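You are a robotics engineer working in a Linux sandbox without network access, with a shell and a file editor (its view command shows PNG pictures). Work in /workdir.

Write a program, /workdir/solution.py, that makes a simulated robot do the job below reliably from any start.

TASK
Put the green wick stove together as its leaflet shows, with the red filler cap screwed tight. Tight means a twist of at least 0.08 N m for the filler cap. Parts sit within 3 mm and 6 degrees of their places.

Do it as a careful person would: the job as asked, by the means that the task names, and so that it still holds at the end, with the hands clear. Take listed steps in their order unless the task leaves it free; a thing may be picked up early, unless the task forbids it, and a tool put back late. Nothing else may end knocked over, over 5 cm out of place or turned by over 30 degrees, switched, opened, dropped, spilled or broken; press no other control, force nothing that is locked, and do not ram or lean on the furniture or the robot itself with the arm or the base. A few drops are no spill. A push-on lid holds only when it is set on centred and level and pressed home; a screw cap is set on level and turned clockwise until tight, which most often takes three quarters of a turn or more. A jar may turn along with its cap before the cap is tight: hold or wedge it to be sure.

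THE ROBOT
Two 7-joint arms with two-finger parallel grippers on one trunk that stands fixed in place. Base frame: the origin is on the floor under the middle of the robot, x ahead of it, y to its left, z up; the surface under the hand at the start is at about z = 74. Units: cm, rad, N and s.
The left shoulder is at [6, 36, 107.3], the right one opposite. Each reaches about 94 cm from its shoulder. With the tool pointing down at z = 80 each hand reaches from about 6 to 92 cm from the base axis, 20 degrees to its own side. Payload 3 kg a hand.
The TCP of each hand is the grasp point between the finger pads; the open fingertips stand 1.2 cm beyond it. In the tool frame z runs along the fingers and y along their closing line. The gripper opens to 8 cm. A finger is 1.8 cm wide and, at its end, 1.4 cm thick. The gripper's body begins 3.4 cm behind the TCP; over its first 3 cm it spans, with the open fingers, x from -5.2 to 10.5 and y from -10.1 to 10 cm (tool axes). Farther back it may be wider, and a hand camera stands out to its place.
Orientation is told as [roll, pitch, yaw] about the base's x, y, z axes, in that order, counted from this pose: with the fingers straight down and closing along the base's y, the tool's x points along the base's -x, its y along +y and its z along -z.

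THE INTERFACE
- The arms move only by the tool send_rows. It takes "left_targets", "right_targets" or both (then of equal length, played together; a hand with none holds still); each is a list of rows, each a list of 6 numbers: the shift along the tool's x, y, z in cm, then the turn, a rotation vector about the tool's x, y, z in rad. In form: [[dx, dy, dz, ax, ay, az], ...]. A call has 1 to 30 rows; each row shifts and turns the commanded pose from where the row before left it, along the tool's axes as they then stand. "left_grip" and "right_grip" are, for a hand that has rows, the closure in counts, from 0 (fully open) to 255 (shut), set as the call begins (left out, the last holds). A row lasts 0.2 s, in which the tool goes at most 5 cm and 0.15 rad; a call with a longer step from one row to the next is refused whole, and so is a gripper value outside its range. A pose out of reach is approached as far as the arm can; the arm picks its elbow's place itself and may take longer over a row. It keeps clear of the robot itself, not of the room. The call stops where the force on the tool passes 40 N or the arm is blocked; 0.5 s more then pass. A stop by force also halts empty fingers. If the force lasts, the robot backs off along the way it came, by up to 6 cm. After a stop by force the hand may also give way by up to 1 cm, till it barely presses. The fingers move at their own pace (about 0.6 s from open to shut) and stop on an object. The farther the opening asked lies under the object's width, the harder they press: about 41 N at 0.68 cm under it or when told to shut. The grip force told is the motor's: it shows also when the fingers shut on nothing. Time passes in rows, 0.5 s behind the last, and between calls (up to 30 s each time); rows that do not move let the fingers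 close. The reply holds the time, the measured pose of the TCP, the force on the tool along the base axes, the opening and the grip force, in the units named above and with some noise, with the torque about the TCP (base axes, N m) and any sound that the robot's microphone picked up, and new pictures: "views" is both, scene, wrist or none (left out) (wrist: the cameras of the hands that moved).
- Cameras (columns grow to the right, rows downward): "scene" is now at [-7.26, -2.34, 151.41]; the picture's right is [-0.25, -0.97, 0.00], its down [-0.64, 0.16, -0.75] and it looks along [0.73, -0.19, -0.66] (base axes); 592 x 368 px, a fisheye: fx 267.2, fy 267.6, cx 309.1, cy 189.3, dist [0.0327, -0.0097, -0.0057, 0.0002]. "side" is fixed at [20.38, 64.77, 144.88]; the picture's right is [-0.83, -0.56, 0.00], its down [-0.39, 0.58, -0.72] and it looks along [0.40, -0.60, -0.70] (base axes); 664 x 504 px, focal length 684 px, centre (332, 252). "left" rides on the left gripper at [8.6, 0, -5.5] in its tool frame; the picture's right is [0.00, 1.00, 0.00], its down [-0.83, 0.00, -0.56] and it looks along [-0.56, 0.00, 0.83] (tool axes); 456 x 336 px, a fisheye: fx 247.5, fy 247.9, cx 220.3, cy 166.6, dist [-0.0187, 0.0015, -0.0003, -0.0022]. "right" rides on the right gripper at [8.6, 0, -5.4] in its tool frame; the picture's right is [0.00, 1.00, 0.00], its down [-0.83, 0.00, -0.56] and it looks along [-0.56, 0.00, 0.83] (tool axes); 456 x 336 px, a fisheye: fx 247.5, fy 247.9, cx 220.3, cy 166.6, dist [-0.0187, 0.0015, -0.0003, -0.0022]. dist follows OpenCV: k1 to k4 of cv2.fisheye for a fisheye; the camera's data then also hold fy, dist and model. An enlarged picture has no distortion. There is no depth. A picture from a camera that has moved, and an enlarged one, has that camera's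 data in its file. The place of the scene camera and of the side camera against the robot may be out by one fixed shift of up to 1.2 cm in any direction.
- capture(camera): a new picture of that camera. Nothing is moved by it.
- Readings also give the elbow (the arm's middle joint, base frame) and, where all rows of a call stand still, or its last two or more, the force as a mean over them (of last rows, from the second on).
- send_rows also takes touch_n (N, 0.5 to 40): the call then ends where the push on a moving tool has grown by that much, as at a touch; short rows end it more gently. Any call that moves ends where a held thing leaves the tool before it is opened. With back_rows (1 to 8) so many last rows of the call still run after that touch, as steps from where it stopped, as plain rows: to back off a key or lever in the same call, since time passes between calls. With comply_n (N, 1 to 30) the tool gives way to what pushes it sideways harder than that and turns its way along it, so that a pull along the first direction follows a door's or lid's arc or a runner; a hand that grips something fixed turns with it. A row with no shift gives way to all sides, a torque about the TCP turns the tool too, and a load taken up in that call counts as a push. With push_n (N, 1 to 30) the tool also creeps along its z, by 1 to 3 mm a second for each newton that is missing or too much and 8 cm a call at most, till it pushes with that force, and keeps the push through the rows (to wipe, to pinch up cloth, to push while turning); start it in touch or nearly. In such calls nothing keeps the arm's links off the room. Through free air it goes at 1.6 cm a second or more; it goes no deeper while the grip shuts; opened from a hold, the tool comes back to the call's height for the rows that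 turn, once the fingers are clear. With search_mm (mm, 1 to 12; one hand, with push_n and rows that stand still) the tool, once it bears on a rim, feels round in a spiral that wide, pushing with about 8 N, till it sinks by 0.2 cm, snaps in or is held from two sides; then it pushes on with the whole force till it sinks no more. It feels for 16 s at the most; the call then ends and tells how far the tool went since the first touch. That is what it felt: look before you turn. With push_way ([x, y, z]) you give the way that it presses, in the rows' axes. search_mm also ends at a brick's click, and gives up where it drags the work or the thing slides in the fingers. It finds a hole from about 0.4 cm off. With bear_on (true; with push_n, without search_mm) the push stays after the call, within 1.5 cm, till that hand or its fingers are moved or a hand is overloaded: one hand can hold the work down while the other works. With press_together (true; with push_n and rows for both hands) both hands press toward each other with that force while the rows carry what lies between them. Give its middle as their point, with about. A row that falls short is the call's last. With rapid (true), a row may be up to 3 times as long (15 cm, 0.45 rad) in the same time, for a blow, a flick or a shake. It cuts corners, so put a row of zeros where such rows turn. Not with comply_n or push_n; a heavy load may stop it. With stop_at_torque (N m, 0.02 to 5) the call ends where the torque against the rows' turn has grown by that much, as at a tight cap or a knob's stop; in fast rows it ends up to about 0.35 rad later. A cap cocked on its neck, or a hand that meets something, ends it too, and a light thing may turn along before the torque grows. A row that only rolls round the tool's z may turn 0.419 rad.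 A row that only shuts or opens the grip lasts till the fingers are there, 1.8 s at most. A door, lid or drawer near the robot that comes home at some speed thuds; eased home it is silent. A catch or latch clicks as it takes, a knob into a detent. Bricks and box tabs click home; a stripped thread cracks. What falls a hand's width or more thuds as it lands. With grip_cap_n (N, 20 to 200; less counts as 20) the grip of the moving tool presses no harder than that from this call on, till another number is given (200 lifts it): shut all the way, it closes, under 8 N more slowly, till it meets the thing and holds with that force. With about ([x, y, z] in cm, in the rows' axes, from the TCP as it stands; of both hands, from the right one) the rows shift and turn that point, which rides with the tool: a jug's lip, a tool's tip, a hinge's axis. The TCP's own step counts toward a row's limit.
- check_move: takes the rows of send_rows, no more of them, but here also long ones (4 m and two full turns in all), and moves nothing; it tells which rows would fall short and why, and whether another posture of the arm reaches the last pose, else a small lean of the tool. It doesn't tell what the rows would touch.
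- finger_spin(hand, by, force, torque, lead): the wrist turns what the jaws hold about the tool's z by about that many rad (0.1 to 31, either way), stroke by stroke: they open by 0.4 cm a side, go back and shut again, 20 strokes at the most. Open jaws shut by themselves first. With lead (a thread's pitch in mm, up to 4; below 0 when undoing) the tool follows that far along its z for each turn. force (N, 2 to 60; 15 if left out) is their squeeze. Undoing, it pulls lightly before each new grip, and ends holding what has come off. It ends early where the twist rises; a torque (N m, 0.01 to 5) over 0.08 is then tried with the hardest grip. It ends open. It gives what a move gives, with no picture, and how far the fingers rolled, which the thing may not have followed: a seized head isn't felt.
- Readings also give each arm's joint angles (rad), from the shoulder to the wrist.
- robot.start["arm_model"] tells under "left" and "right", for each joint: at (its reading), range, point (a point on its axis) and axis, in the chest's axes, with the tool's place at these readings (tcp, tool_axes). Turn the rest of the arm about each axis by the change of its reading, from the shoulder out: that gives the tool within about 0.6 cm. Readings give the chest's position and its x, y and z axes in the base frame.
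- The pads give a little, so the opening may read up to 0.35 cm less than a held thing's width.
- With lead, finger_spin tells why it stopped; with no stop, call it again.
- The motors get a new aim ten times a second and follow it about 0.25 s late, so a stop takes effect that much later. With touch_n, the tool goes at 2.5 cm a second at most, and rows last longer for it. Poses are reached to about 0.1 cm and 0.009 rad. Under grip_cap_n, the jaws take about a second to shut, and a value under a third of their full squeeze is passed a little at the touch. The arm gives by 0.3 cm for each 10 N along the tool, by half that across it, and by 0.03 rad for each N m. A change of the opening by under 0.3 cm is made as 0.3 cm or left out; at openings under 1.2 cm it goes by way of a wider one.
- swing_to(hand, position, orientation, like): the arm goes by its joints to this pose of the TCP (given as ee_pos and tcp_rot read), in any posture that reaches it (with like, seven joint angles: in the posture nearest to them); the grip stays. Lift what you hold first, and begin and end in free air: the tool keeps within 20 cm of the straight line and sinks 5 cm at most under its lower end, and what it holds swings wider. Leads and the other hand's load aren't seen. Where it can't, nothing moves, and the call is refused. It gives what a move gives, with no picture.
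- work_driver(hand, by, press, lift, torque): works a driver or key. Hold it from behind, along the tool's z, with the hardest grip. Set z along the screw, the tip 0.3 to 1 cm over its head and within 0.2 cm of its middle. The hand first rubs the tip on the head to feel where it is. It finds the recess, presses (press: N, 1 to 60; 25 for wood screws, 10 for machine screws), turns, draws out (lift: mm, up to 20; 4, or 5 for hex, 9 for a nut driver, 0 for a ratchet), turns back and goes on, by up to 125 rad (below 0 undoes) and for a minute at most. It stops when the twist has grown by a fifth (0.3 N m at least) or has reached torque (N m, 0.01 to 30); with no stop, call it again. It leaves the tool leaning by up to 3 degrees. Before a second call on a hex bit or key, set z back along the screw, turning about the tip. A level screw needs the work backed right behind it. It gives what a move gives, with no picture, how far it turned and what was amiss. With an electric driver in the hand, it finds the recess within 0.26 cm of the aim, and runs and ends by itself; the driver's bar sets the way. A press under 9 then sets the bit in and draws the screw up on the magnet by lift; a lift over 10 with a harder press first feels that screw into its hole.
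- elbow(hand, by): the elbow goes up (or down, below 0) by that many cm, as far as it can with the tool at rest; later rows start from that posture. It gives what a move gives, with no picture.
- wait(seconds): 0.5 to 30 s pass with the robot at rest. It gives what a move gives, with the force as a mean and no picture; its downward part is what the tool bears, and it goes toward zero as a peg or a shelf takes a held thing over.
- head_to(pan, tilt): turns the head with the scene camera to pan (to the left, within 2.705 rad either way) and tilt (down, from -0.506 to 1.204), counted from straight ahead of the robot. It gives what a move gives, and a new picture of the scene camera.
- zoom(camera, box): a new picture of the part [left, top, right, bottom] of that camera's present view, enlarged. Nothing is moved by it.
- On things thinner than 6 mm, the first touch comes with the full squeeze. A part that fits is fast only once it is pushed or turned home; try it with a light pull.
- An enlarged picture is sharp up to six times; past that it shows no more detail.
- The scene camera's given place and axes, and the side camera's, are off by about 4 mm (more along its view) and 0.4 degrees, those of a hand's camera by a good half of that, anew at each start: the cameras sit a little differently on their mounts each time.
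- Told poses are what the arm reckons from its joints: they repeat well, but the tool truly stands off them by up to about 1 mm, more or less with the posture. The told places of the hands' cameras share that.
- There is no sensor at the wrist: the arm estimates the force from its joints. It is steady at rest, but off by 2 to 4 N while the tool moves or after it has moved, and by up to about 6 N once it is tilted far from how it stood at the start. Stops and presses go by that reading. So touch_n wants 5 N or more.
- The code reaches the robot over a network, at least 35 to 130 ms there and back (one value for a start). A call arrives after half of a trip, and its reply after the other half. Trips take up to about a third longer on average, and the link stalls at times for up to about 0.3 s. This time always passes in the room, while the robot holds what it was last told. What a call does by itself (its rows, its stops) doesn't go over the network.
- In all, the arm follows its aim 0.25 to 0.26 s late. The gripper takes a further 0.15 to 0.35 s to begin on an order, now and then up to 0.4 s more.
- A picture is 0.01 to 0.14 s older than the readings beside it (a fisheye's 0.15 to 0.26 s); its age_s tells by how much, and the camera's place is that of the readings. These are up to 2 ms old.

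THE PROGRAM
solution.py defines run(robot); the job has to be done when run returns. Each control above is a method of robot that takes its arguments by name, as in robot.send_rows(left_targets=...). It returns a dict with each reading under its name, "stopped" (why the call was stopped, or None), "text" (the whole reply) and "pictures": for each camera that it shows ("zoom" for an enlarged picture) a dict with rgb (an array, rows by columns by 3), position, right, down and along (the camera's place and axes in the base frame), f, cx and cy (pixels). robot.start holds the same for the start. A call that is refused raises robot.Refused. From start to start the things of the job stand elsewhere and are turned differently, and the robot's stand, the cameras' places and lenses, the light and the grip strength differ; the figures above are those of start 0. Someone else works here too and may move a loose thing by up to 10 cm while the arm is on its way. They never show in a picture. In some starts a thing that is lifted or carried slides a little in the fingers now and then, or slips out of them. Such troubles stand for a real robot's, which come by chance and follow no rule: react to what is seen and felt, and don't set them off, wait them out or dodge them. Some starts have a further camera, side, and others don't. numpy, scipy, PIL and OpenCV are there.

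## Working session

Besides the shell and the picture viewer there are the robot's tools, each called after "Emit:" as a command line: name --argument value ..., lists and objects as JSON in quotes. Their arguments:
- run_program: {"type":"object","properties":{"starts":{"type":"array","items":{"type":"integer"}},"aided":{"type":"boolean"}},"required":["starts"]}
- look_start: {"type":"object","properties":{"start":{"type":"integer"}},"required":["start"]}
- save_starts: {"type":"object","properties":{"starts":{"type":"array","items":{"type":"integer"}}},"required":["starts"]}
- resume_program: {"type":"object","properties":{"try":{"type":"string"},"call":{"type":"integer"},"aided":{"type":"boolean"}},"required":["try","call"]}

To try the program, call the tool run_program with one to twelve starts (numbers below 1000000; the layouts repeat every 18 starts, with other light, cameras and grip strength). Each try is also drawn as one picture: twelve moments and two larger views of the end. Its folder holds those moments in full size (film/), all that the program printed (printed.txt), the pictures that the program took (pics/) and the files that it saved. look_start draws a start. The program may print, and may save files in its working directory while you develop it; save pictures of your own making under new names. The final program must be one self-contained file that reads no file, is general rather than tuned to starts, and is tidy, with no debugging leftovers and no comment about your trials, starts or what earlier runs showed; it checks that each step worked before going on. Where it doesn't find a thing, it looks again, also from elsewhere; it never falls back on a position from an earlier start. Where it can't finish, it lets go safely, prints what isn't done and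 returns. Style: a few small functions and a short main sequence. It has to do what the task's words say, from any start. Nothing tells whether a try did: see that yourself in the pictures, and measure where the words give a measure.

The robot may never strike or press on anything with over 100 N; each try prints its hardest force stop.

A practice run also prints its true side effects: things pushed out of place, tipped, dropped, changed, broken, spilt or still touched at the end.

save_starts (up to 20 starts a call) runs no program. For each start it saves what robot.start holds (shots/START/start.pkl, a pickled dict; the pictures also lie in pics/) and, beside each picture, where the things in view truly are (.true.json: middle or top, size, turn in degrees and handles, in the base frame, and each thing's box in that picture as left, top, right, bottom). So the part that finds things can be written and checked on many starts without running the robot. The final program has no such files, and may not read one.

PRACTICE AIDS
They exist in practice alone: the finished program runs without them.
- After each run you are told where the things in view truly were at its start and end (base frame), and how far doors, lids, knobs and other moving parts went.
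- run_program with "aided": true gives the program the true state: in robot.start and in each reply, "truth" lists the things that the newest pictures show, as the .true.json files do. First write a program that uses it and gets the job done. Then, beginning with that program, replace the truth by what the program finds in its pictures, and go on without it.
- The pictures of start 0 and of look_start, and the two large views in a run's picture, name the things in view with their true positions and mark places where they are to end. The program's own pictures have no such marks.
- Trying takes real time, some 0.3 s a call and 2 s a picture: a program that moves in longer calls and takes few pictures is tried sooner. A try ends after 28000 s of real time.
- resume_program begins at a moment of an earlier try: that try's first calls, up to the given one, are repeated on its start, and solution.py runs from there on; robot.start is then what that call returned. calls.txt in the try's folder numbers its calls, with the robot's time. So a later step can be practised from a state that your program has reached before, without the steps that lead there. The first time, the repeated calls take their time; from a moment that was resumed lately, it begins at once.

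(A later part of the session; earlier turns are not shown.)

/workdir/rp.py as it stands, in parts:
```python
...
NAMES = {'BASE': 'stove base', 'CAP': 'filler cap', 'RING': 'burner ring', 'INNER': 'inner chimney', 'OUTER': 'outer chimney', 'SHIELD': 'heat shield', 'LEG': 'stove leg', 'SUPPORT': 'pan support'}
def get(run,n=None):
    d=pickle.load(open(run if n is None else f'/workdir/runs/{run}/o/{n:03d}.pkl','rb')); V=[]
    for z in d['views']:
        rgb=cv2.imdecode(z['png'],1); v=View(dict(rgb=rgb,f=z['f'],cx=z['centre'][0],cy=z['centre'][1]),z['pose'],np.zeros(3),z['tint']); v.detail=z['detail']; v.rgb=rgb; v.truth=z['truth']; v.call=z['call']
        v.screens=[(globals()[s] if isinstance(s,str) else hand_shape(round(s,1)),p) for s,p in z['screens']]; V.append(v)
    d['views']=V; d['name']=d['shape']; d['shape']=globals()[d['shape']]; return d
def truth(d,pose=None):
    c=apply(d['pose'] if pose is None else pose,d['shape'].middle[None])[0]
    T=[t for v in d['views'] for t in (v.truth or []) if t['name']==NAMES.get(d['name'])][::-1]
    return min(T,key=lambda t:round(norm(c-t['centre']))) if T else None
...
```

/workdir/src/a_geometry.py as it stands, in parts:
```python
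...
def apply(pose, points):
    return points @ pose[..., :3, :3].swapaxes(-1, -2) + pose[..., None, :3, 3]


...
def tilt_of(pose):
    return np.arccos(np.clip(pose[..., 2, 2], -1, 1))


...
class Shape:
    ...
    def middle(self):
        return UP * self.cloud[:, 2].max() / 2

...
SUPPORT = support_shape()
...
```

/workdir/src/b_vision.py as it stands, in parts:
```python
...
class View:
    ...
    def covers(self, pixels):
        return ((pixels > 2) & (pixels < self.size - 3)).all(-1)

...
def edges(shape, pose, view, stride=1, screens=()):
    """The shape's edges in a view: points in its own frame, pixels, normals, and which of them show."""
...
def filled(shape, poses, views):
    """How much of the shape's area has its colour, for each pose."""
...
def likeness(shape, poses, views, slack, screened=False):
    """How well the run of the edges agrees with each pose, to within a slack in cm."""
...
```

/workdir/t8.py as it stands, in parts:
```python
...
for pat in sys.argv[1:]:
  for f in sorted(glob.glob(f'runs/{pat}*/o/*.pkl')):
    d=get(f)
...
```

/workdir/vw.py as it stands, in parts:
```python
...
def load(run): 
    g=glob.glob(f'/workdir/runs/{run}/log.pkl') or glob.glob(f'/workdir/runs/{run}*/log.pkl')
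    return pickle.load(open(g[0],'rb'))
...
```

```bash
cd /workdir; cat src/e_find.py src/z_dev.py; cat mk.sh ed.py ov.py sm.py rp.py
```

```text
# ---------------------------------------------------------------- finding things

def calibrate(bench, camera, views, doubt):
    """Learns a camera's mount and colour cast from views of the base; gives the base's pose."""
    def place(unknowns, view):
        seen = view.pose @ inv(frame(unknowns[:, 6:9], unknowns[:, 9:])) @ inv(view.pose)
        return seen @ nudge(base, unknowns[:, :6], BASE.middle)

    base = bench.poses["base"]
    fits = [refine(BASE, views, place, doubt, np.geomspace(reach, 0.05, 14)) for reach in (0.6, 1.0, 1.8)]
    unknowns, agreed = max(fits, key=lambda fit: fit[1])
    if agreed < 0.6:
        raise Trouble(f"the {camera.name} camera's views of the base don't agree")
    base = nudge(base, unknowns[:6], BASE.middle)
    camera.error = camera.error @ frame(unknowns[6:9], unknowns[9:])
    wood = apply(base, around(np.radians(np.r_[35:145, 215:325]), 11.5))
    tones = [[view.read(tone, view.project(wood)) for tone in view.tones()[:2]] for view in views]
    tones = np.concatenate(tones, axis=1)
    camera.tint = camera.tint + np.median(tones[:, tones[0] > np.median(tones[0])], axis=1) - [0.22, -0.33]
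    return base


def neck_side(pose, views):
    """Of the three turns of the base at which its sockets fit, the one at which the neck does."""
    options = pose @ spin(THIRDS)
    mouths = apply(options, NECK + around(ROUND, 0.6) + 6 * UP)
    return options[np.argmin(sum(view.read(view.map(View.colour, "green"), view.project(mouths)).mean(-1) for view in views))]


def glimpse_base(bench, near, pan):
    """The base's pose in a close view of the head camera, and that view."""
    views = bench.head_views([place_of(near) + BASE.middle], 15, pan)
    merit, pose = search(BASE, views, bench.guesses("base", place_of(near), (3, 3), 0.6), LEVEL)
    if merit < 0.5:
        raise Trouble("the base is not in view")
    return neck_side(pose, views), views[0]


def find_base(bench, pan):
    """Finds the base with the head camera, then fixes its pose and all three cameras' mounts from close by."""
    middle = around(np.array(pan), 58.0) + BOARD_TOP * UP
    rough = search(BASE, bench.head_views([middle], 55, pan), bench.guesses("base", middle, (36, 40), 2.0), LEVEL)[1]
    bench.poses["base"] = glimpse_base(bench, rough, pan)[0]
    for arm in bench.arms[::-1]:
        views = bench.views_of(arm, "base", (9.0, 15.0, 9.0), 3.0)
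        guesses = frame(grid((0, 0, 0), (3, 3, 0), 0.5)) @ bench.poses["base"]
        bench.poses["base"] = neck_side(search(BASE, views, guesses, LEVEL)[1], views)
        bench.poses["base"] = calibrate(bench, arm.camera, views, (*LEVEL, 0.25, 0.25, 0.4, 0.005, 0.005, 0.005))
    seen, view = glimpse_base(bench, bench.poses["base"], 0.0)
    shift = inv(view.pose) @ frame(place_of(bench.poses["base"]) - place_of(seen)) @ view.pose
    bench.head.error, view.pose = bench.head.error @ shift, view.pose @ shift
    calibrate(bench, bench.head, [view], (1e-4,) * 6 + (0.8, 0.8, 0.8, 0.005, 0.005, 0.005))


def track_base(bench, arm):
    """Follows the base, which slides when it is pushed; gives how far it is seen to have gone."""
    believed = bench.poses["base"]
    for span, step, turns in ((1, 0.33, np.arange(-0.1, 0.11, 0.05)), (12, 1.0, np.arange(-0.9, 0.91, 0.15))):
        view = bench.look(arm, "base", margin=span + 1)
        guesses = frame(grid((0, 0, 0), (span, span, 0), step))[:, None] @ believed @ spin(turns)
        merit, pose = refit(BASE, [view], believed, guesses, (0.3, 0.3, 0.005, 0.001, 0.001, 0.03))
        if merit > 0.52:
            bench.shift_base(pose)
            break
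    return norm(place_of(bench.poses["base"]) - place_of(believed))


def spot(bench, name, views, guesses, doubt=(1, 1, 0.3, 0.1, 0.1, 0.3), least=0.45):
    """Notes where a thing is if one of the guesses leads to it; tells whether one did."""
    if len(guesses):
        for view in views:
            view.screens = bench.bodies(but=(name,))
        merit, pose = search(shape_of(name), views, guesses, doubt)
        if merit > least:
            bench.poses[name] = pose
            return True
    return False


def survey(bench):
    """Notes where the board, the leaflet and the loose parts are, as the head camera shows them."""
    middle = place_of(bench.poses["base"])
    tiles = bench.head_views([middle + (2, y, 2) for y in (-44, -15, 14, 38)], 23)
    if "board" not in bench.poses:
        spot(bench, "board", tiles, frame(grid((0, 0, 0), (10, 10, 0), 1.0)) @ bench.poses["base"], LEVEL, 0.0)
    beyond = middle + (30, 12, 0)
    spot(bench, "leaflet", bench.head_views([beyond + 12 * UP], 42), bench.guesses("leaflet", beyond, (14, 24), 1.5), LEVEL)
    loose = [name for name in ("heat shield", *LEGS, "outer chimney", "inner chimney", "burner ring", "pan support", "filler cap")
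             if name not in bench.mounted]
    for name in loose:
        bench.poses.pop(name, None)
    for name in loose:
        if name in LEGS:
            hole = apply(bench.poses["board"], RACK_HOLES)[LEGS.index(name)]
            spot(bench, name, tiles, frame(grid(hole, (0.6, 0.6, 0), 0.3)), (0.3, 0.3, 0.1, 0.01, 0.01, 0.01), 0.3)
        else:
            spot(bench, name, tiles, bench.guesses(name, middle + (0, -5, 0), (24, 54), 1.0))


def sweep(bench, name):
    """Looks for a part from above with the hand cameras, along the whole board and beside it."""
    for y, x in [(y, x) for y in (-45, -20, 15, 38) for x in (-12, 12)]:
        point = place_of(bench.poses["base"]) + (x, y, 0)
        arm = bench.nearest_arm(point)
        poses = frame(grid(point + 30 * UP, (12, 12, 0), 6))[:, None] @ spin(ROUND[::2]) @ DOWN
        aim = (poses @ arm.mount @ lift(42.0))[..., :2, 3]
        cost = bench.cost(arm, poses, 8.0, 0.0) + 0.2 * norm(aim - point[:2], axis=-1)
        if np.isfinite(cost.min()):
            bench.travel(arm, poses.reshape(-1, 4, 4)[cost.argmin()])
            bench.link.call("wait", seconds=0.5)
            view = arm.camera.enlarge(arm.pose @ arm.mount, point[None], 19)
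            if spot(bench, name, [view], bench.guesses(name, point, (16, 16), 0.8), least=0.5 if name in LEGS else 0.62):
                yield


def right_way_up(name, pose, views):
    """The outer chimney's ends differ only in the first row of holes, which is whole at its top."""
    if PARTS[name].shape is not OUTER or tilt_of(pose) < 0.8:
        return pose
    flipped = pose @ lift(9.2) @ pitch(np.pi)
    if tilt_of(flipped) < 0.8:
        return flipped

    def holes(pose):
        total = 0
        for view in views:
            eye = apply(inv(pose), view.eye[None])[0]
            band = around(np.arctan2(eye[1], eye[0]) + np.linspace(-0.7, 0.7, 60), 2.75) + lift(np.array([8.68, 8.74, 8.8]))[:, None, :3, 3]
            total += np.log(view.read(view.image, view.project(apply(pose, band)))[..., 1]).std(-1).mean()
        return total
    return max(pose, flipped, key=holes)


def inspect(bench, name, again=True):
    """Fits a part in two close views about where it is believed to be; gives the views if it is there."""
    shape, believed, middle = shape_of(name), bench.poses[name], bench.middle(name)
    arm = bench.nearest_arm(middle)
    views = bench.views_of(arm, name)
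    if norm((middle - bench.middle("base"))[:2]) < BASE.radius:
        track_base(bench, arm)
    guesses = frame(grid((0, 0, 0), (1.2, 1.2, 0.4), 0.4)) @ believed
    fit = refit(shape, views, believed, guesses, SNUG, np.arange(0.4, 3.1, 0.4))
    if fit[0] < 0.75 or tilt_of(fit[1]) > 0.1:
        askew = nudge(believed, DICE.normal(size=(2400, 6)) * [1, 1, 1, 0.2, 0.2, 0.2], shape.middle)
        for guesses in (askew, bench.guesses(name, middle, (1.5, 1.5), 0.5)):
            if len(guesses):
                fit = max(fit, search(shape, views, guesses, LOOSE), key=merit_of)
    merit, pose = fit
    if again and merit > 0.5 and cKDTree(apply(believed, shape.cloud)).query(apply(pose, shape.cloud))[0].max() > 2:
        bench.poses[name] = pose
        return inspect(bench, name, again=False)
    if merit < SURE[shape] - 0.08 * (tilt_of(pose) > 0.8):
        return None
    bench.poses[name] = right_way_up(name, pose, views)
    return views


def whereabouts(bench, name):
    """Tries one idea after another of where a part is: as noted, near there, and anywhere on the table."""
    if name in bench.poses:
        yield
        for distance in (16.0, 22.0):
            arm, middle = bench.nearest_arm(bench.middle(name)), bench.middle(name)
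            bench.visit(arm, name, distance=distance)
            if spot(bench, name, [bench.look(arm, name, margin=distance - 2)], bench.guesses(name, middle, (distance - 2,) * 2, 0.7)):
                yield
        survey(bench)
        if name in bench.poses:
            yield
    bench.poses.pop(name, None)
    yield from sweep(bench, name)


def locate(bench, name):
    """Finds a part exactly; gives the views that show it."""
    for _ in whereabouts(bench, name):
        views = inspect(bench, name)
        if views:
            return views
    bench.poses.pop(name, None)
    raise Trouble(f"the {name} is nowhere to be seen")


# DEV
import time as _t, pickle as _pk, os as _os, traceback as _tb
np.set_printoptions(precision=2, suppress=True, linewidth=200)
_S = dict(bench=None, n=0, calls=0, truth={}, f=None, depth=0)
def _log(*a):
    if _S['f'] is None: _S['f'] = open('log.txt', 'w')
    b = _S['bench']
    print(f"[{_S['calls']} {b.link.readings['time_s'] if b else 0:.0f}s]", *a, file=_S['f'], flush=True)
_NAMES = {id(BASE): 'stove base', id(CAP): 'filler cap', id(RING): 'burner ring', id(INNER): 'inner chimney', id(OUTER): 'outer chimney', id(SHIELD): 'heat shield', id(LEG): 'stove leg', id(SUPPORT): 'pan support', id(BOARD): 'stove parts board', id(LEAFLET): 'stove leaflet'}
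def _cmp(shape, pose, views):
    c = apply(pose, shape.middle[None])[0]; out = f'{c} tilt {np.degrees(tilt_of(pose)):.1f}'
    T = [t for v in views for t in (v.truth or []) if t['name'] == _NAMES[id(shape)]][::-1]
    if T:
        t = min(T, key=lambda t: round(norm(c - t['centre']), 0))
        if shape is SUPPORT: c = min((apply(pose @ spin(a), np.array([[.9, 0, 1.2]]))[0] for a in THIRDS), key=lambda c: norm(c - t['centre']))
        out += f" err {c - t['centre']} true tilt {t['tilt']}"
    return out
def _draw(shape, pose, views, tag):
    ims = []
    for v in views[-4:]:
        im = v.rgb.copy(); _, px, _, sh = edges(shape, pose, v, 1, v.screens); px = px[sh & v.covers(px)]
        for x, y in np.rint(px).astype(int): im[y:y + 2, x:x + 2] = (0, 255, 255) if shape is CAP else (255, 0, 255)
        ims.append(cv2.resize(im, (456, 456)))
    _S['n'] += 1; _os.makedirs('o', exist_ok=True)
    cv2.imwrite(f"o/{_S['n']:03d}_{tag}.jpg", np.hstack(ims)[..., ::-1]); return _S['n']
def _keep(n, shape, views, extra):
    nm = {id(s): k for k, s in globals().items() if isinstance(s, Shape)}
    _pk.dump(dict(shape=nm[id(shape)], views=[dict(call=v.call, f=v.f, centre=v.centre, pose=v.pose, tint=v.tint, detail=v.detail, truth=v.truth, png=cv2.imencode('.png', v.rgb)[1], screens=[(nm.get(id(s)) or float(2 * s.blocks[0][1][1]), p) for s, p in v.screens]) for v in views], **extra), open(f'o/{n:03d}.pkl', 'wb'))
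_call = Link.call
def call(self, control, **k):
    r = _call(self, control, **k); _S['calls'] += 1; _S['last'] = r
    if r.get('stopped'): _log('   stop', control, str(r['stopped']).replace('the force on the tool changed by as much as was asked; the commanded pose now', 'TOUCH').split(' lies')[0][:110], [r.get(h + '_force') for h in ('left', 'right') if h + '_targets' in k])
    if control == 'check_move' and 'fall short' in r['text']: _log('   check', r['text'][-260:].replace('\n', ' | '))
    if control == 'finger_spin': _log('   spin', r[k['hand'] + '_ee_pos'], r[k['hand'] + '_force'], ' | '.join(l for l in r['text'].split('\n') if not l.startswith(('left_', 'right_', 'chest', 'head', 'time_s'))))
    elif 'sound' in r['text'].lower() or 'heard' in r['text'].lower(): _log('   sound', [l for l in r['text'].split('\n') if 'sound' in l.lower() or 'heard' in l.lower()])
    return r
Link.call = call
_vi = View.__init__
def vi(self, picture, *a):
    _vi(self, picture, *a); self.rgb = picture['rgb']; self.truth = _S['last'].get('truth'); self.call = _S['calls']
View.__init__ = vi
_search, _settle, _refit = search, settle, refit
def _note(shape, views, r, doubt, poses, start=None):
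    who = _tb.extract_stack()[-3].name; n = _draw(shape, r[1], views, who); poses = poses.reshape(-1, 4, 4)
    if who != 'spot' or len(views) < 3: _keep(n, shape, views, dict(who=who, pose=r[1], merit=r[0], doubt=doubt, start=start, poses=poses.astype(np.float32) if len(poses) < 3000 else None))
    _log(f'  #{n} {who} {_NAMES[id(shape)]} {r[0]:.2f}', _cmp(shape, r[1], views))
def search(shape, views, poses, doubt, count=4):
    _S['depth'] += 1; r = _search(shape, views, poses, doubt, count); _S['depth'] -= 1
    if not _S['depth']: _note(shape, views, r, doubt, poses)
    return r
def refit(shape, views, pose, poses, doubt, *a):
    _S['depth'] += 1; r = _refit(shape, views, pose, poses, doubt, *a); _S['depth'] -= 1
    _note(shape, views, r, doubt, poses, pose); return r
def settle(shape, views, pose, doubt):
    r = _settle(shape, views, pose, doubt)
    if not _S['depth']:
        who = _tb.extract_stack()[-2].name; n = _draw(shape, r[1], views[-1:], who) if len(views) == 1 else 0
        if n: _keep(n, shape, views, dict(who=who, pose=r[1], merit=r[0], doubt=doubt, start=pose))
        if n: _log(f'  #{n} {who} {_NAMES[id(shape)]} {r[0]:.2f}', _cmp(shape, r[1], views[-1:]))
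    return r
def _wrap(name, after=None):
    f = globals()[name]
    def g(*a, **k):
        t = _t.process_time(); r = f(*a, **k)
        _log(name, *(after(a, r) if after else ())); return r
    globals()[name] = g
def _ang(arm, p):
    l, w, h = arm.angles(p); return f'{place_of(p)} lean {np.degrees(norm(l)):.0f} heading {np.degrees(h):.0f} wound {w:.1f}'
_wrap('calibrate', lambda a, r: (a[1].name, place_of(a[1].error), np.degrees(turn_of(a[1].error)), a[1].tint, place_of(r), np.degrees(turn_of(r)[2]).round(2)))
_wrap('plan', lambda a, r: (a[1], r[0].side, 'final' if r[3] else 'spot', 'grip', place_of(r[1]), np.degrees(tilt_of(r[1] @ DOWN)).round(), 'pick', _ang(r[0], a[0].poses[a[1]] @ r[1]), 'place', _ang(r[0], r[2] @ r[1])))
_wrap('examine', lambda a, r: ('foot in tool', place_of(a[1].held), 'axis', a[1].held[:3, 2], 'opening', a[1].reading('opening')))
_wrap('is_seated', lambda a, r: (a[1], r, place_of(inv(a[0].poses['base']) @ a[0].poses[a[1]])))
_wrap('let_go'); _wrap('recover'); _wrap('survey')
_bi = Bench.__init__
def bi(self, robot): _bi(self, robot); _S['bench'] = self
Bench.__init__ = bi
_ti = Trouble.__init__
def ti(self, *a): _ti(self, *a); _log('TROUBLE', *a)
Trouble.__init__ = ti
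_run = run
def run(robot):
    try: _run(robot)
    except Exception: _log('CRASH', _tb.format_exc()); print('CRASH')
    _log('END', _S['bench'].mounted, f'{_t.process_time():.0f}cpu')
#!/bin/bash
cd /workdir
if [ "$1" = final ]; then cat src/[a-f]_*.py > solution.py; else cat src/[a-z]_*.py > solution.py; fi
python -c "import time;t=time.time();import solution;print('ok',round(time.time()-t,1),{k:len(p.grips) for k,p in solution.PARTS.items()})"
def sub(f, a, b, n=1):
    f = '/workdir/src/' + {'a':'a_geometry','b':'b_vision','c':'c_robot','d':'d_bench','e':'e_find','f':'f_work','z':'z_dev'}[f] + '.py'
    s = open(f).read(); assert s.count(a) >= 1, (f, a); assert n == 0 or s.count(a) == 1, ('many', f, a); open(f, 'w').write(s.replace(a, b))
import sys,glob,cv2,numpy as np
d=sys.argv[1]; ims=[]
for n in sys.argv[2:]:
    f=glob.glob(f'/workdir/runs/{d}/o/{int(n):03d}_*.jpg')[0]; im=cv2.imread(f)
    for k in range(0,im.shape[1],456):
        t=im[:,k:k+456].copy(); cv2.putText(t,f.split('/')[-1][:-4],(3,14),0,.5,(0,255,255),1); ims.append(t)
c=min(4,len(ims)); ims+=[0*ims[0]]*(-len(ims)%c)
W=np.vstack([np.hstack(ims[k:k+c]) for k in range(0,len(ims),c)])
if len(ims)>4: W=cv2.resize(W,None,fx=.8,fy=.8,interpolation=cv2.INTER_AREA)
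cv2.imwrite('/tmp/a.png',W)
# short summary of run logs
import sys,glob,re
for d in sorted(glob.glob(f'/workdir/runs/{sys.argv[1]}*/log.txt')):
    L=open(d).read().split('\n'); print('==',d.split('/')[-2])
    for l in L:
        if re.search(r'TROUBLE|CRASH|END|sound|passed its limit|blocked|Error|left the tool|slid|slip',l) or (len(sys.argv)>2 and re.search(sys.argv[2],l)): print('  ',l[:190])
# replay helper for o/NNN.pkl
import sys,glob,time,pickle,numpy as np,cv2
np.set_printoptions(precision=2,suppress=True,linewidth=200)
for f in sorted(glob.glob('/workdir/src/[a-f]_*.py')): exec(compile(open(f).read(),f,'exec'))
NAMES = {'BASE': 'stove base', 'CAP': 'filler cap', 'RING': 'burner ring', 'INNER': 'inner chimney', 'OUTER': 'outer chimney', 'SHIELD': 'heat shield', 'LEG': 'stove leg', 'SUPPORT': 'pan support'}
def get(run,n=None):
    d=pickle.load(open(run if n is None else f'/workdir/runs/{run}/o/{n:03d}.pkl','rb')); V=[]
    for z in d['views']:
        rgb=cv2.imdecode(z['png'],1); v=View(dict(rgb=rgb,f=z['f'],cx=z['centre'][0],cy=z['centre'][1]),z['pose'],np.zeros(3),z['tint']); v.detail=z['detail']; v.rgb=rgb; v.truth=z['truth']; v.call=z['call']
        v.screens=[(globals()[s] if isinstance(s,str) else hand_shape(round(s,1)),p) for s,p in z['screens']]; V.append(v)
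    d['views']=V; d['name']=d['shape']; d['shape']=globals()[d['shape']]; return d
def truth(d,pose=None):
    c=apply(d['pose'] if pose is None else pose,d['shape'].middle[None])[0]
    T=[t for v in d['views'] for t in (v.truth or []) if t['name']==NAMES.get(d['name'])][::-1]
    return min(T,key=lambda t:round(norm(c-t['centre']))) if T else None
def draw(v,items,size=456):
    im=v.rgb.copy()
    for it in items:
        _,px,_,sh=edges(it[0],it[1],v,1,v.screens); px=px[sh&v.covers(px)]
        for x,y in np.rint(px).astype(int): im[y:y+2,x:x+2]=it[2] if len(it)>2 else (255,0,255)
    return cv2.resize(im,(size,size))
def sheet(ims,c=4,k=1):
    ims=[np.dstack([np.uint8(255*np.clip(i,0,1))]*3) if i.ndim==2 else i for i in ims]; s=ims[0].shape[1::-1]; ims=[cv2.resize(i,s) for i in ims]
    c=min(c,len(ims)); ims=ims+[0*ims[0]]*(-len(ims)%c)
    W=np.vstack([np.hstack(ims[j:j+c]) for j in range(0,len(ims),c)]); cv2.imwrite('/tmp/a.png',cv2.resize(W,None,fx=k,fy=k,interpolation=cv2.INTER_AREA)[...,::-1])
```

```bash
cd /workdir; cat src/f_work.py
```

```text
# ---------------------------------------------------------------- planning

def free_seats(bench, name):
    """The places on the stove where a part may go."""
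    seats = bench.poses["base"] @ PARTS[name].seats
    others = [bench.poses[leg] for leg in LEGS if leg in bench.mounted and leg != name]
    if name in LEGS:
        return seats[[all(norm(place_of(seat) - place_of(other)) > 3 for other in others) for seat in seats]]
    return seats


def is_seated(bench, name):
    shape, pose = shape_of(name), bench.poses[name]
    top = 2 * shape.middle[None]
    misses = (apply(free_seats(bench, name), top) - apply(pose, top))[:, 0]
    fits = (norm(misses[:, :2], axis=1) < (1.0 if shape is LEG else 0.3)) & (np.abs(misses[:, 2]) < 0.25)
    return fits.any() and tilt_of(pose) < np.radians(5) and (shape is not CAP or bench.tight)


def free_spots(bench, name, ways):
    """A few roomy places on the board to set a part down, the nearer the better."""
    shape, board = shape_of(name), bench.poses["board"]
    border = shape.cloud[:, 0].max() + 1.5 if tilt_of(ways[0]) < 0.1 else shape.radius + 1
    places = apply(board, grid((0, 0, 0), (12.25 - border, 43 - border, 0), 1.5))
    cloud = bench.cloud(place_of(board), 80, but=(name,))
    room = cKDTree(cloud[cloud[:, 2] > BOARD_TOP + 0.2, :2]).query(places[:, :2])[0] - border
    reach = np.min([norm(places - arm.shoulder, axis=1) for arm in bench.arms], axis=0)
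    merit = np.minimum(room, 7) - 0.08 * norm(places - bench.middle(name), axis=1)
    usable = (room > 0) & (reach < 78)
    return [spot @ way for spot in distinct(BASE, frame(places[usable]), merit[usable], 12)[::2] for way in ways]


def handy_lies(bench, name):
    """Places to lay a part from which a hand can take it by its top and stand it up, the easiest first."""
    part = PARTS[name]
    lying = rests(part.shape)[np.abs(rests(part.shape)[:, 2, 2]) < 0.1]
    spots = np.reshape(free_spots(bench, name, lying), (-1, len(lying), 4, 4))
    by_top = spin(np.array([0, np.pi]))[:, None] @ part.grips[np.abs(part.leans - np.pi / 4) < 0.01]
    costs = np.array([[bench.cost(arm, ways[:, None, None] @ by_top, part.approach, 10.0, but=(name,)).min((1, 2))
                       for arm in bench.arms] for ways in spots]).min(1).ravel()
    return [spots.reshape(-1, 4, 4)[k] for k in np.argsort(costs)[:10] if costs[k] < costs.min() + 0.4]


def goals(bench, name):
    """Where to take a part, by preference: to its seat, upright onto the board, or to a handier place."""
    shape, pose = shape_of(name), bench.poses[name]
    yield free_seats(bench, name)[:1], True
    if shape is not LEG:
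        yield free_spots(bench, name, [np.eye(4)]), False
    if tilt_of(pose) > 0.8:
        yield handy_lies(bench, name), False
    elif shape is not LEG:
        yield free_spots(bench, name, [grounded(shape, pose)]), False


def transfers(bench, arm, name, places, final):
    """The cheapest ways for an arm to bring a part to one of some places: tool poses at both ends, and the rise there."""
    part, pose = PARTS[name], bench.poses[name]
    picks = pose @ spin(part.turns)[:, None] @ part.grips
    taking = bench.cost(arm, picks, part.approach, 10.0, but=(name,)) + part.weakness
    if tilt_of(pose) > 0.1:
        taking += 4 * np.abs(picks[..., 2, 1])
    usable = np.isfinite(taking.min(0)) & (part.leans < (part.steepest if final else np.inf))
    picks, taking = picks[:, usable], taking[:, usable]
    rise = max(part.stages[0], 17.0 * (name in LEGS)) + 3 if final else 8.0
    options = []
    for rank, goal in enumerate(places if usable.any() else ()):
        sets = goal @ spin(part.turns)[:, None] @ part.grips[usable]
        setting = bench.cost(arm, sets, part.release, rise, but=(name,)) + 0.1 * rank
        rim = apply(goal, around(ROUND, part.shape.cloud[:, 0].max()) + 2.5 * UP)
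        setting += 3 * bench.hidden(name, rim, place_of(sets @ arm.mount).reshape(-1, 3)).reshape(setting.shape)
        options += [(taking[a, k] + setting[b, k], picks[a, k], sets[b, k]) for k in range(usable.sum())
                    for a in np.argsort(taking[:, k])[:2] for b in np.argsort(setting[:, k])[:2]]
    return [(start, end, rise) for cost, start, end in sorted(options, key=lambda option: option[0])[:25] if cost < np.inf]


def plan(bench, name):
    """Chooses an arm, a grip and a goal; gives the arm, the tool's pose on the part, the goal and whether it is the seat."""
    pose = bench.poses[name]
    if PARTS[name].turns is ROUND:
        pose = bench.poses[name] = pose @ spin(np.arctan2(pose[2, 1], pose[2, 0]))
    nearest = bench.nearest_arm(bench.middle(name))
    for places, final in goals(bench, name):
        for arm in (nearest, bench.other_arm(nearest)):
            for start, end, rise in transfers(bench, arm, name, places, final):
                if norm(place_of(arm.pose) - place_of(start)) > 35:
                    bench.visit(arm, name)
                if arm.can_pass([lift(10.0) @ start, start, lift(10.0) @ start, lift(rise) @ end, end]):
                    grip = inv(pose) @ start
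                    return arm, grip, end @ inv(grip), final
    raise Trouble(f"there is no way to take the {name}")


# ---------------------------------------------------------------- handling

def same_turn(name, pose, like):
    turns = PARTS[name].turns
    return respin(pose, like, np.radians(np.arange(0, 360, 0.1)) if turns is ROUND else turns)


def confirm(bench, arm, name, views):
    """Takes a further view of a part that is about to be gripped, to see that it has stayed put."""
    shape, pose = shape_of(name), bench.poses[name]
    view = bench.look(arm, name)
    merit, found = settle(shape, [view], pose, SNUG)
    if merit < 0.5 or norm(place_of(found) - place_of(pose)) > 0.6:
        raise Trouble(f"the {name} is no longer where it was")
    bench.poses[name] = settle(shape, [*views, view], pose, SNUG)[1]


def examine(bench, arm):
    """Measures how the held part sits in the fingers."""
    name, part = arm.holding, PARTS[arm.holding]
    if arm.grips:
        view = bench.look(arm, name, arm.pose @ arm.held, 2.0)
        down = UP @ arm.pose[:3, :3] * -1
        slides = frame(np.outer(np.arange(-0.6, 3.1, 0.3), down))[:, None] @ pitch(np.arange(-0.3, 0.31, 0.05))
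        guesses = arm.pose @ frame(grid((0, 0, 0), (0.6, 0, 0), 0.3))[:, None, None] @ slides @ arm.held
        merit, pose = refit(part.shape, [view], arm.pose @ arm.held, guesses, SNUG, -np.arange(0.4, 3.1, 0.4))
        if merit > 0.5:
            arm.held = same_turn(name, inv(arm.pose) @ pose, arm.held)
            bench.poses[name] = arm.pose @ arm.held
            return
    raise Trouble(f"the {name} is not in the fingers as it should be")


def unscrew(bench, arm):
    """Frees a cap that sits badly on its neck."""
    bench.tight = False
    bench.link.call("finger_spin", hand=arm.side, by=-25, force=20, torque=0.3, lead=-3)
    if not arm.grips:
        raise Trouble("the filler cap does not come off")


def pick(bench, arm, name, grip, views):
    part = PARTS[name]
    top = apply(bench.poses[name], part.shape.cloud)[:, 2].max()
    tool = bench.poses[name] @ grip
    bench.travel(arm, lift(top + 4.0 - tool[2, 3]) @ tool)
    arm.grip(part.approach)
    confirm(bench, arm, name, views)
    tool = bench.poses[name] @ grip
    arm.move(frame((*place_of(tool)[:2], arm.pose[2, 3])) @ frame(-place_of(tool)) @ tool)
    if arm.feel(tool, 0.4) and arm.pose[2, 3] > tool[2, 3] + 0.3:
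        raise Trouble(f"the hand touched something on its way to the {name}")
    confirm(bench, arm, name, views)
    arm.grip(0)
    arm.holding, arm.held, arm.source = name, inv(arm.pose) @ bench.poses[name], bench.poses[name]
    if part.shape is CAP and norm(place_of(bench.poses[name]) - place_of(free_seats(bench, name)[0])) < 1.8:
        unscrew(bench, arm)
    arm.move(lift(4.5) @ arm.pose, 1.0)
    examine(bench, arm)


def let_go(bench, arm):
    """Opens the fingers a little and draws them up clear of what they held."""
    name = arm.holding
    bench.poses[name] = arm.pose @ arm.held
    arm.grip(max(PARTS[name].release, arm.reading("opening")))
    arm.holding = None
    top = apply(bench.poses[name], shape_of(name).cloud)[:, 2].max()
    arm.move(lift(max(top + 3.5 - arm.pose[2, 3], 2)) @ arm.pose, 1.0)
    arm.grip(8)


def set_down(bench, arm, goal):
    bench.travel(arm, lift(3.0) @ goal @ inv(arm.held))
    examine(bench, arm)
    arm.move(lift(1.5) @ goal @ inv(arm.held))
    arm.feel(lift(-0.7) @ goal @ inv(arm.held), 0.2)
    let_go(bench, arm)


def screw_tight(bench, arm):
    """Turns the cap until the twist rises, and notes whether it did."""
    for _ in range(4):
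        text = bench.link.call("finger_spin", hand=arm.side, by=6.3, force=20, torque=0.13, lead=3)["text"]
        bench.tight = "torque asked for" in text
        if bench.tight:
            break


def thread_pins(bench, arm, goal):
    """Lowers the support's lugs one by one, each over its own pin, since the legs lean in their sockets."""
    tips = np.array([apply(bench.poses[leg], 2 * LEG.middle[None])[0] for leg in LEGS])
    lugs, heights = apply(goal, SOCKETS), np.full(3, 1.7)
    for k, lug in enumerate(lugs):
        aside = (tips[norm(tips - lug, axis=1).argmin()] - lug) * [1, 1, 0]
        for heights[k] in (1.7, 0.75):
            turn = Rotation.align_vectors(SOCKETS + np.outer(heights - heights.mean(), UP), SOCKETS)[0].as_rotvec()
            if arm.feel(frame(aside) @ goal @ frame(heights.mean() * UP, turn) @ inv(arm.held), 0.2):
                return
    arm.feel(lift(0.6) @ goal @ inv(arm.held), 0.2)


def insert(bench, arm, goal):
    """Lines the held part up over its seat and lowers it by touch, trying again where it catches."""
    name, part = arm.holding, PARTS[arm.holding]
    seat = inv(bench.poses["base"]) @ goal
    sink = 1.0 if part.shape is CAP else 0.0

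    def tool(height):
        return lift(height) @ bench.poses["base"] @ seat @ inv(arm.held)

    bench.travel(arm, tool(part.stages[0] + 1.5))
    for _ in range(4):
        for height, lower in zip(part.stages, (*part.stages[1:], sink - 0.6)):
            examine(bench, arm)
            if part.shape is not SUPPORT and track_base(bench, arm) > 1.5:
                raise Trouble("the base has been moved")
            arm.move(tool(height), 0.5)
            arm.move(tool(height), 0.5)
            if part.shape is SUPPORT:
                thread_pins(bench, arm, bench.poses["base"] @ seat)
            touched = arm.feel(tool(lower))
            if touched:
                break
        examine(bench, arm)
        above = (inv(bench.poses["base"] @ seat) @ bench.poses[name])[2, 3]
        if touched and above < sink + 0.3:
            if part.shape is CAP:
                screw_tight(bench, arm)
                arm.held = inv(arm.pose) @ bench.poses["base"] @ seat
            return let_go(bench, arm)
        arm.move(lift(part.stages[0] - above) @ arm.pose, 1.0)
    raise Trouble(f"the {name} does not go into its seat")


def recover(bench):
    """Gets the hands clear after a mishap; a leg goes back where it was, any other part onto the board."""
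    for arm in bench.arms:
        name = arm.holding
        if name and arm.grips:
            arm.drive(lift(6.0) @ arm.pose, 1.0)
            goal = arm.source if name in LEGS else free_spots(bench, name, [grounded(shape_of(name), arm.pose @ arm.held)])[0]
            bench.travel(arm, lift(4.0) @ goal @ inv(arm.held))
            arm.feel(lift(-1.0) @ goal @ inv(arm.held))
            let_go(bench, arm)
        elif name:
            bench.poses[name] = arm.pose @ arm.held
            bench.poses[name][2, 3] = arm.source[2, 3]
            arm.holding = None
        if arm.pose[2, 3] < 100:
            arm.drive(lift(6.0) @ arm.pose, 1.0)
        arm.grip(8)


# ---------------------------------------------------------------- the job

def prepare(bench, attempt):
    find_base(bench, (0.0, 0.5, -0.5)[attempt % 3])
    survey(bench)
    return True


def advance(bench, attempt, name):
    """Looks at a part; tells whether it sits in its place, and otherwise takes it there or a step nearer."""
    if PARTS[name].shape is SUPPORT and attempt and name in bench.poses and not is_seated(bench, name):
        for leg in LEGS:
            inspect(bench, leg)
    views = locate(bench, name)
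    if is_seated(bench, name):
        bench.mounted.append(name)
        return True
    arm, grip, goal, final = plan(bench, name)
    pick(bench, arm, name, grip, views)
    (insert if final else set_down)(bench, arm, goal)
    return False


def withdraw(bench, attempt):
    bench.park(*bench.arms)
    return True


def persist(bench, attempts, step, *arguments):
    """Repeats a step till it tells that it is done, clearing the hands after any trouble."""
    troubled = False
    for attempt in range(attempts):
        try:
            if troubled or any(arm.holding for arm in bench.arms):
                recover(bench)
            troubled = False
            if step(bench, attempt, *arguments):
                return True
        except Trouble as trouble:
            print(f"Trouble: {trouble}.")
            troubled = True
    return False


def run(robot):
    bench = Bench(robot)
    if persist(bench, 4, prepare):
        for name in ORDER:
            if not persist(bench, 14, advance, name):
                break
    persist(bench, 3, withdraw)
    missing = [name for name in ORDER if name not in bench.mounted]
    print("Not done: " + ", ".join(missing) if missing else "The stove is assembled.")
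```

```bash
cd /workdir; python ov.py 018_start4 88 89 90 91 115
```

```text
(no output)
```

View /tmp/a.png

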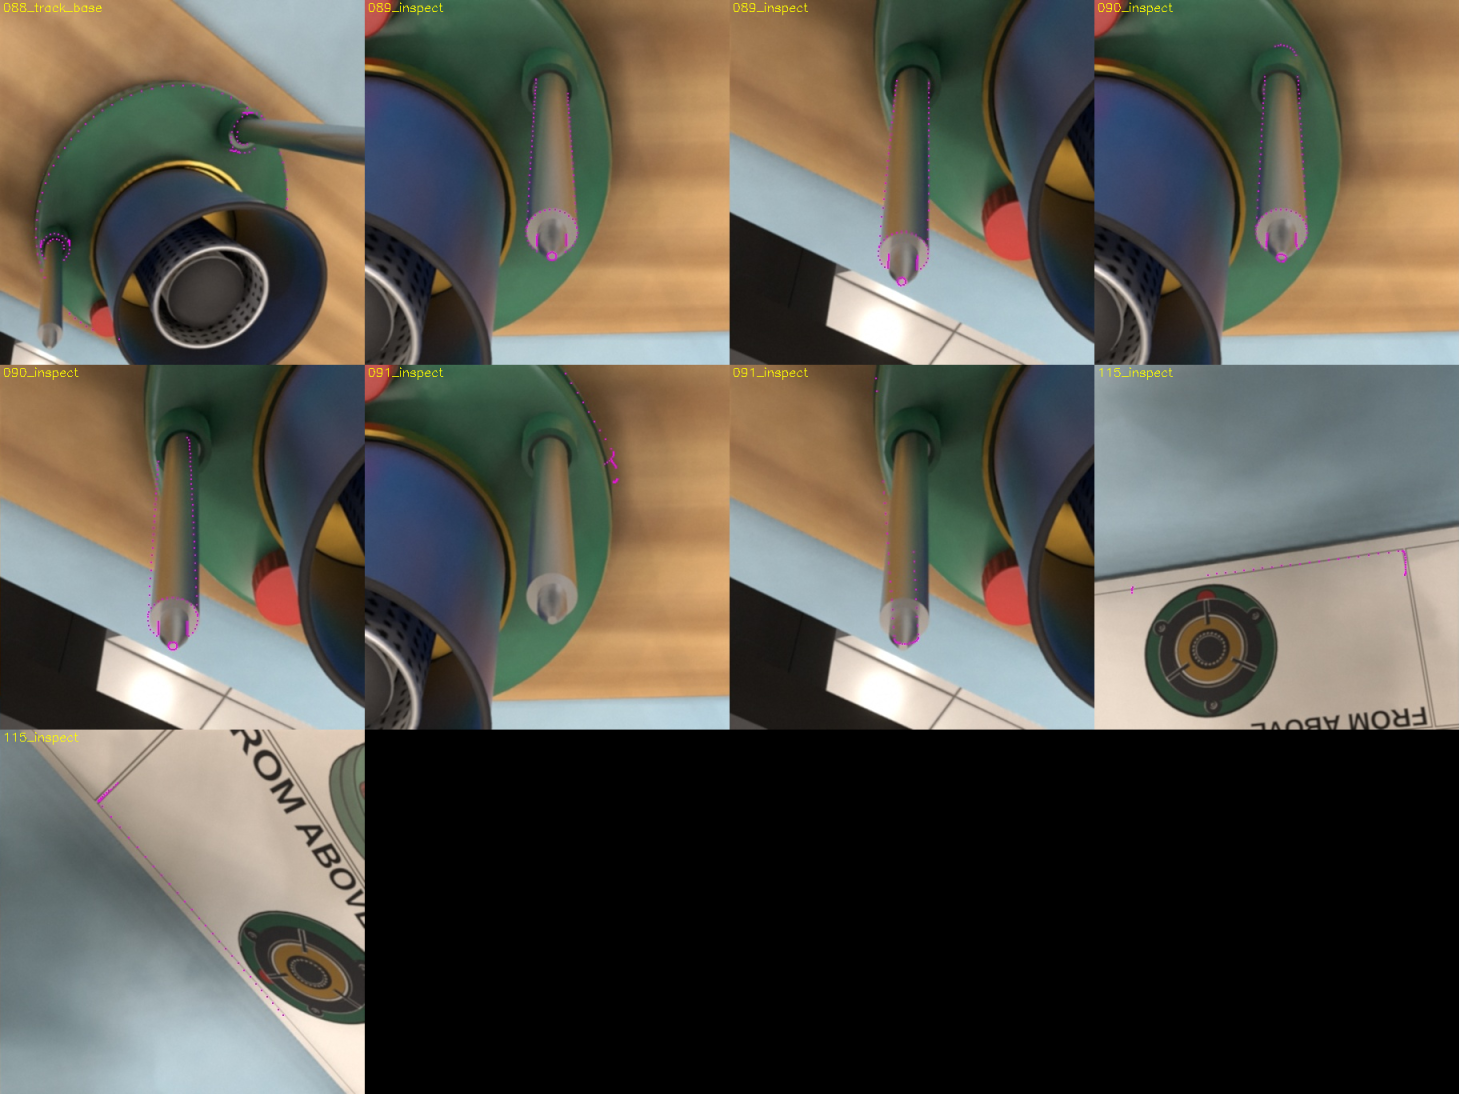

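```bash
cd /workdir; cat t8.py; cat > t17.py <<'E'
from rp import *
import re
rows=[]
for run in sorted(glob.glob('runs/01[78]_start*')):
    for f in sorted(glob.glob(run+'/o/*.pkl')):
        d0=pickle.load(open(f,'rb'))
        if d0['who'] not in('inspect',): continue
        d=get(f); t=truth(d); S=d['shape']; p=d['pose']; V=d['views']
        c=apply(p,S.middle[None])[0]
        err=norm(c-t['centre']) if t else 99
        if S is SUPPORT: err=max(err-0.9,0)
        a=b=0
        for v in V:
            _,px,_,sh=edges(S,p,v,1,v.screens); a+=(sh&v.covers(px)).sum()
            _,px,_,sh=edges(S,p,v,1,()); b+=sh.sum()
        col=filled(S,p,V); lk=likeness(S,p,V,0.1,True)
        rows.append((d['name'],f,err,d['merit'],float(col),float(lk),a/b,float(np.degrees(tilt_of(p))),d['start'] is not None))
pickle.dump(rows,open('/tmp/rows.pkl','wb'))
for n in NAMES:
    R=[r for r in rows if r[0]==n]
    if not R: continue
    G=[r for r in R if r[2]<0.3 and r[8]]; B=[r for r in R if r[2]>1]
    print(n,len(G),len(B))
    for r in sorted(G,key=lambda r:r[3])[:4]: print('  good',r[1][5:],np.array(r[2:8]))
    print('  good least visible',sorted(round(r[6],2) for r in G)[:5])
    for r in sorted(B,key=lambda r:-r[3])[:4]: print('  bad ',r[1][5:],np.array(r[2:8]))
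E
python t17.py
```

```text
from rp import *
import collections
R=collections.defaultdict(list)
for pat in sys.argv[1:]:
  for f in sorted(glob.glob(f'runs/{pat}*/o/*.pkl')):
    d=get(f)
    if d['name'] not in NAMES or d['who'] not in ('inspect','examine','confirm'): continue
    t=truth(d); sh=d['shape']
    if t is None: ok=False
    else: e=norm(apply(d['pose'],sh.middle[None])[0]-t['centre']); ok=e<(1.3 if sh is SUPPORT else .45) and abs(np.degrees(tilt_of(d['pose']))-t['tilt'])<5
    if not ok and t is not None and e<2: continue
    where='hand' if d['who']=='examine' else 'conf' if d['who']=='confirm' else 'stove' if d['pose'][2,3]>79.5 else 'lying' if tilt_of(d['pose'])>.8 else 'table'
    m=settle(sh,d['views'],d['pose'],(.1,.1,.1,.01,.01,.01))[0]
    R[d['name'],where,bool(ok)].append(m)
    if not ok and m>.5: print(f,d['name'],round(m,2),apply(d['pose'],sh.middle[None])[0],np.degrees(tilt_of(d['pose'])).round())
for k in sorted(R): a=np.array(R[k]); print(k,len(a),np.percentile(a,[0,10,50,90,100]))
CAP 43 3
  good 018_start5/o/017.pkl [ 0.1   0.47  0.65  0.61  0.91 32.08]
  good 017_start1/o/016.pkl [ 0.2   0.49  0.87  0.58  0.95 26.92]
  good 018_start10/o/017.pkl [ 0.06  0.56  0.77  0.69  1.   32.25]
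  good 017_start5/o/016.pkl [ 0.16  0.59  0.61  0.71  0.86 35.16]
  good least visible [np.float64(0.86), np.float64(0.91), np.float64(0.95), np.float64(1.0), np.float64(1.0)]
  bad  018_start4/o/021.pkl [4.64 0.13 0.   0.41 0.32 7.49]
  bad  018_start4/o/020.pkl [4.65 0.11 0.   0.33 0.32 6.44]
  bad  018_start4/o/019.pkl [4.99 0.02 0.   0.04 1.   1.9 ]
RING 33 0
  good 017_start7/o/033.pkl [0.13 0.65 0.92 0.78 1.   1.66]
  good 017_start7/o/042.pkl [0.24 0.65 0.89 0.81 1.   3.79]
  good 017_start0/o/025.pkl [0.21 0.72 0.92 0.91 1.   3.32]
  good 017_start4/o/025.pkl [0.19 0.76 0.89 0.93 1.   3.19]
  good least visible [np.float64(1.0), np.float64(1.0), np.float64(1.0), np.float64(1.0), np.float64(1.0)]
INNER 34 29
  good 018_start8/o/042.pkl [ 0.25  0.7   0.99  0.81  1.   90.75]
  good 018_start8/o/049.pkl [ 0.09  0.74  0.97  0.85  1.   88.61]
  good 017_start4/o/034.pkl [0.08 0.75 0.57 0.88 1.   0.55]
  good 018_start8/o/035.pkl [ 0.1   0.76  1.    0.86  1.   89.18]
  good least visible [np.float64(0.92), np.float64(0.93), np.float64(0.94), np.float64(0.95), np.float64(0.95)]
  bad  017_start16/o/039.pkl [24.17  0.71  0.98  0.81  0.43  4.77]
  bad  018_start7/o/047.pkl [64.97  0.6   0.82  0.72  0.32 36.81]
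  bad  018_start7/o/044.pkl [66.29  0.52  0.86  0.62  0.34 17.68]
  bad  018_start7/o/036.pkl [32.53  0.5   0.99  0.56  0.43 91.2 ]
OUTER 51 8
  good 017_start9/o/051.pkl [ 0.25  0.56  1.    0.69  1.   85.89]
  good 018_start6/o/044.pkl [ 0.17  0.65  1.    0.74  1.   90.78]
  good 017_start9/o/065.pkl [ 0.24  0.66  0.99  0.75  1.   89.36]
  good 017_start9/o/123.pkl [ 0.28  0.67  0.99  0.74  1.   89.46]
  good least visible [np.float64(0.91), np.float64(0.91), np.float64(0.91), np.float64(0.91), np.float64(0.92)]
  bad  017_start9/o/079.pkl [ 1.15  0.44  1.    0.51  0.72 94.28]
  bad  017_start9/o/049.pkl [ 1.75  0.36  0.95  0.44  0.59 81.4 ]
  bad  017_start9/o/048.pkl [ 3.07  0.32  0.87  0.36  0.77 26.86]
  bad  017_start9/o/099.pkl [ 5.39  0.28  0.31  0.37  0.84 90.02]
SHIELD 29 4
  good 017_start4/o/229.pkl [0.27 0.67 0.36 0.81 1.   1.02]
  good 017_start4/o/151.pkl [0.2  0.68 0.36 0.81 1.   0.18]
  good 017_start4/o/177.pkl [0.27 0.68 0.36 0.81 1.   0.38]
  good 017_start4/o/203.pkl [0.28 0.68 0.36 0.82 1.   0.28]
  good least visible [np.float64(0.9), np.float64(0.91), np.float64(0.92), np.float64(0.92), np.float64(0.92)]
  bad  017_start13/o/072.pkl [ 1.1   0.54  0.34  0.67  0.84 15.82]
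  bad  018_start8/o/084.pkl [ 1.41  0.42  0.39  0.52  0.81 12.72]
  bad  018_start8/o/085.pkl [ 4.62  0.21  0.15  0.3   0.8  83.77]
  bad  018_start8/o/083.pkl [5.49 0.16 0.13 0.21 0.93 7.66]
LEG 70 74
  good 018_start4/o/089.pkl [0.16 0.62 0.13 0.77 0.84 2.58]
  good 018_start6/o/097.pkl [0.17 0.66 0.17 0.77 0.84 2.58]
  good 017_start0/o/108.pkl [0.05 0.74 0.2  0.74 0.83 0.84]
  good 017_start4/o/300.pkl [0.15 0.75 0.46 0.75 0.79 0.06]
  good least visible [np.float64(0.79), np.float64(0.79), np.float64(0.79), np.float64(0.79), np.float64(0.79)]
  bad  018_start4/o/146.pkl [22.18  0.84  0.3   0.78  0.28 90.64]
  bad  018_start4/o/140.pkl [21.97  0.84  0.32  0.81  0.33 90.18]
  bad  018_start4/o/153.pkl [22.21  0.82  0.32  0.83  0.28 93.63]
  bad  018_start4/o/152.pkl [22.04  0.82  0.32  0.77  0.31 90.12]
SUPPORT 20 0
  good 017_start11/o/101.pkl [0.   0.65 0.61 0.71 0.98 0.24]
  good 017_start1/o/123.pkl [0.   0.67 0.71 0.71 0.99 0.27]
  good 017_start13/o/109.pkl [0.02 0.68 0.72 0.74 0.98 0.35]
  good 018_start7/o/140.pkl [0.1  0.69 0.65 0.73 0.98 0.33]
  good least visible [np.float64(0.98), np.float64(0.98), np.float64(0.98), np.float64(0.98), np.float64(0.98)]
```

```bash
cd /workdir; grep -B4 -A6 "no longer" runs/018_start4/log.txt runs/018_start8/log.txt | cut -c1-200
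```

```text
runs/018_start4/log.txt-[58 104s]   #17 inspect filler cap 0.90 [49.68 16.82 75.81] tilt 0.5 err [0.08 0.02 0.11] true tilt 0
runs/018_start4/log.txt-[58 104s] is_seated filler cap False [ 8.7  21.53  0.03]
runs/018_start4/log.txt-[59 104s] plan filler cap left final grip [-0.   0.   1.8] 0.0 pick [49.68 16.81 76.76] lean 0 heading -99 wound -0.5 place [34.24 -5.19 81.7 ] lean 0 heading -28 wound 1.3
runs/018_start4/log.txt-[64 109s]   #18 confirm filler cap 0.01 [49.63 16.67 75.57] tilt 0.9 err [ 0.23 -5.53 -0.13] true tilt 0
runs/018_start4/log.txt:[64 109s] TROUBLE the filler cap is no longer where it was
runs/018_start4/log.txt-[67 114s] recover
runs/018_start4/log.txt-[74 121s]   #19 inspect filler cap 0.02 [49.43 17.22 75.99] tilt 1.9 err [ 0.03 -4.98  0.29] true tilt 0
runs/018_start4/log.txt-[74 121s]   #20 inspect filler cap 0.11 [51.83 18.61 74.03] tilt 6.4 err [ 2.43 -3.59 -1.67] true tilt 0
runs/018_start4/log.txt-[74 121s]   #21 inspect filler cap 0.13 [51.83 18.61 74.04] tilt 7.5 err [ 2.43 -3.59 -1.66] true tilt 0
runs/018_start4/log.txt-[78 126s]   #22 spot filler cap 0.91 [49.55 22.28 75.49] tilt 4.2 err [ 0.15  0.08 -0.21] true tilt 0
runs/018_start4/log.txt-[86 135s]   #23 inspect filler cap 0.88 [49.45 22.2  75.76] tilt 0.4 err [0.05 0.   0.06] true tilt 0
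--
runs/018_start8/log.txt-[376 618s]   #81 inspect heat shield 0.82 [ 53.07 -35.88  80.16] tilt 0.4 err [-0.03  0.02  0.06] true tilt 0
runs/018_start8/log.txt-[376 618s] is_seated heat shield False [  1.39 -35.01   0.13]
runs/018_start8/log.txt-[377 618s] plan heat shield right final grip [ 0.   4.8 10.8] 0.0 pick [ 57.46 -37.81  85.76] lean 0 heading 66 wound 0.4 place [56.05 -2.17 93.3 ] lean 0 heading 75 wound -0.1
runs/018_start8/log.txt-[381 624s]   #82 confirm heat shield 0.08 [ 52.92 -35.89  79.99] tilt 1.0 err [-2.08 -5.99 -0.11] true tilt 0
runs/018_start8/log.txt:[381 624s] TROUBLE the heat shield is no longer where it was
runs/018_start8/log.txt-[384 628s] recover
runs/018_start8/log.txt-[392 637s]   #83 inspect heat shield 0.16 [ 51.53 -34.16  80.22] tilt 7.7 err [-3.47 -4.26  0.12] true tilt 0
runs/018_start8/log.txt-[392 637s]   #84 inspect heat shield 0.42 [ 54.06 -30.92  80.36] tilt 12.7 err [-0.94 -1.02  0.26] true tilt 0
runs/018_start8/log.txt-[392 637s]   #85 inspect heat shield 0.21 [ 51.38 -32.77  80.26] tilt 83.8 err [-3.62 -2.87  0.16] true tilt 0
runs/018_start8/log.txt-[396 642s]   #86 spot heat shield 0.77 [ 55.29 -29.93  80.1 ] tilt 2.6 err [ 0.29 -0.03 -0.  ] true tilt 0
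runs/018_start8/log.txt-[404 651s]   #87 inspect heat shield 0.85 [ 55.06 -29.9   80.17] tilt 0.2 err [ 0.06 -0.    0.07] true tilt 0
```

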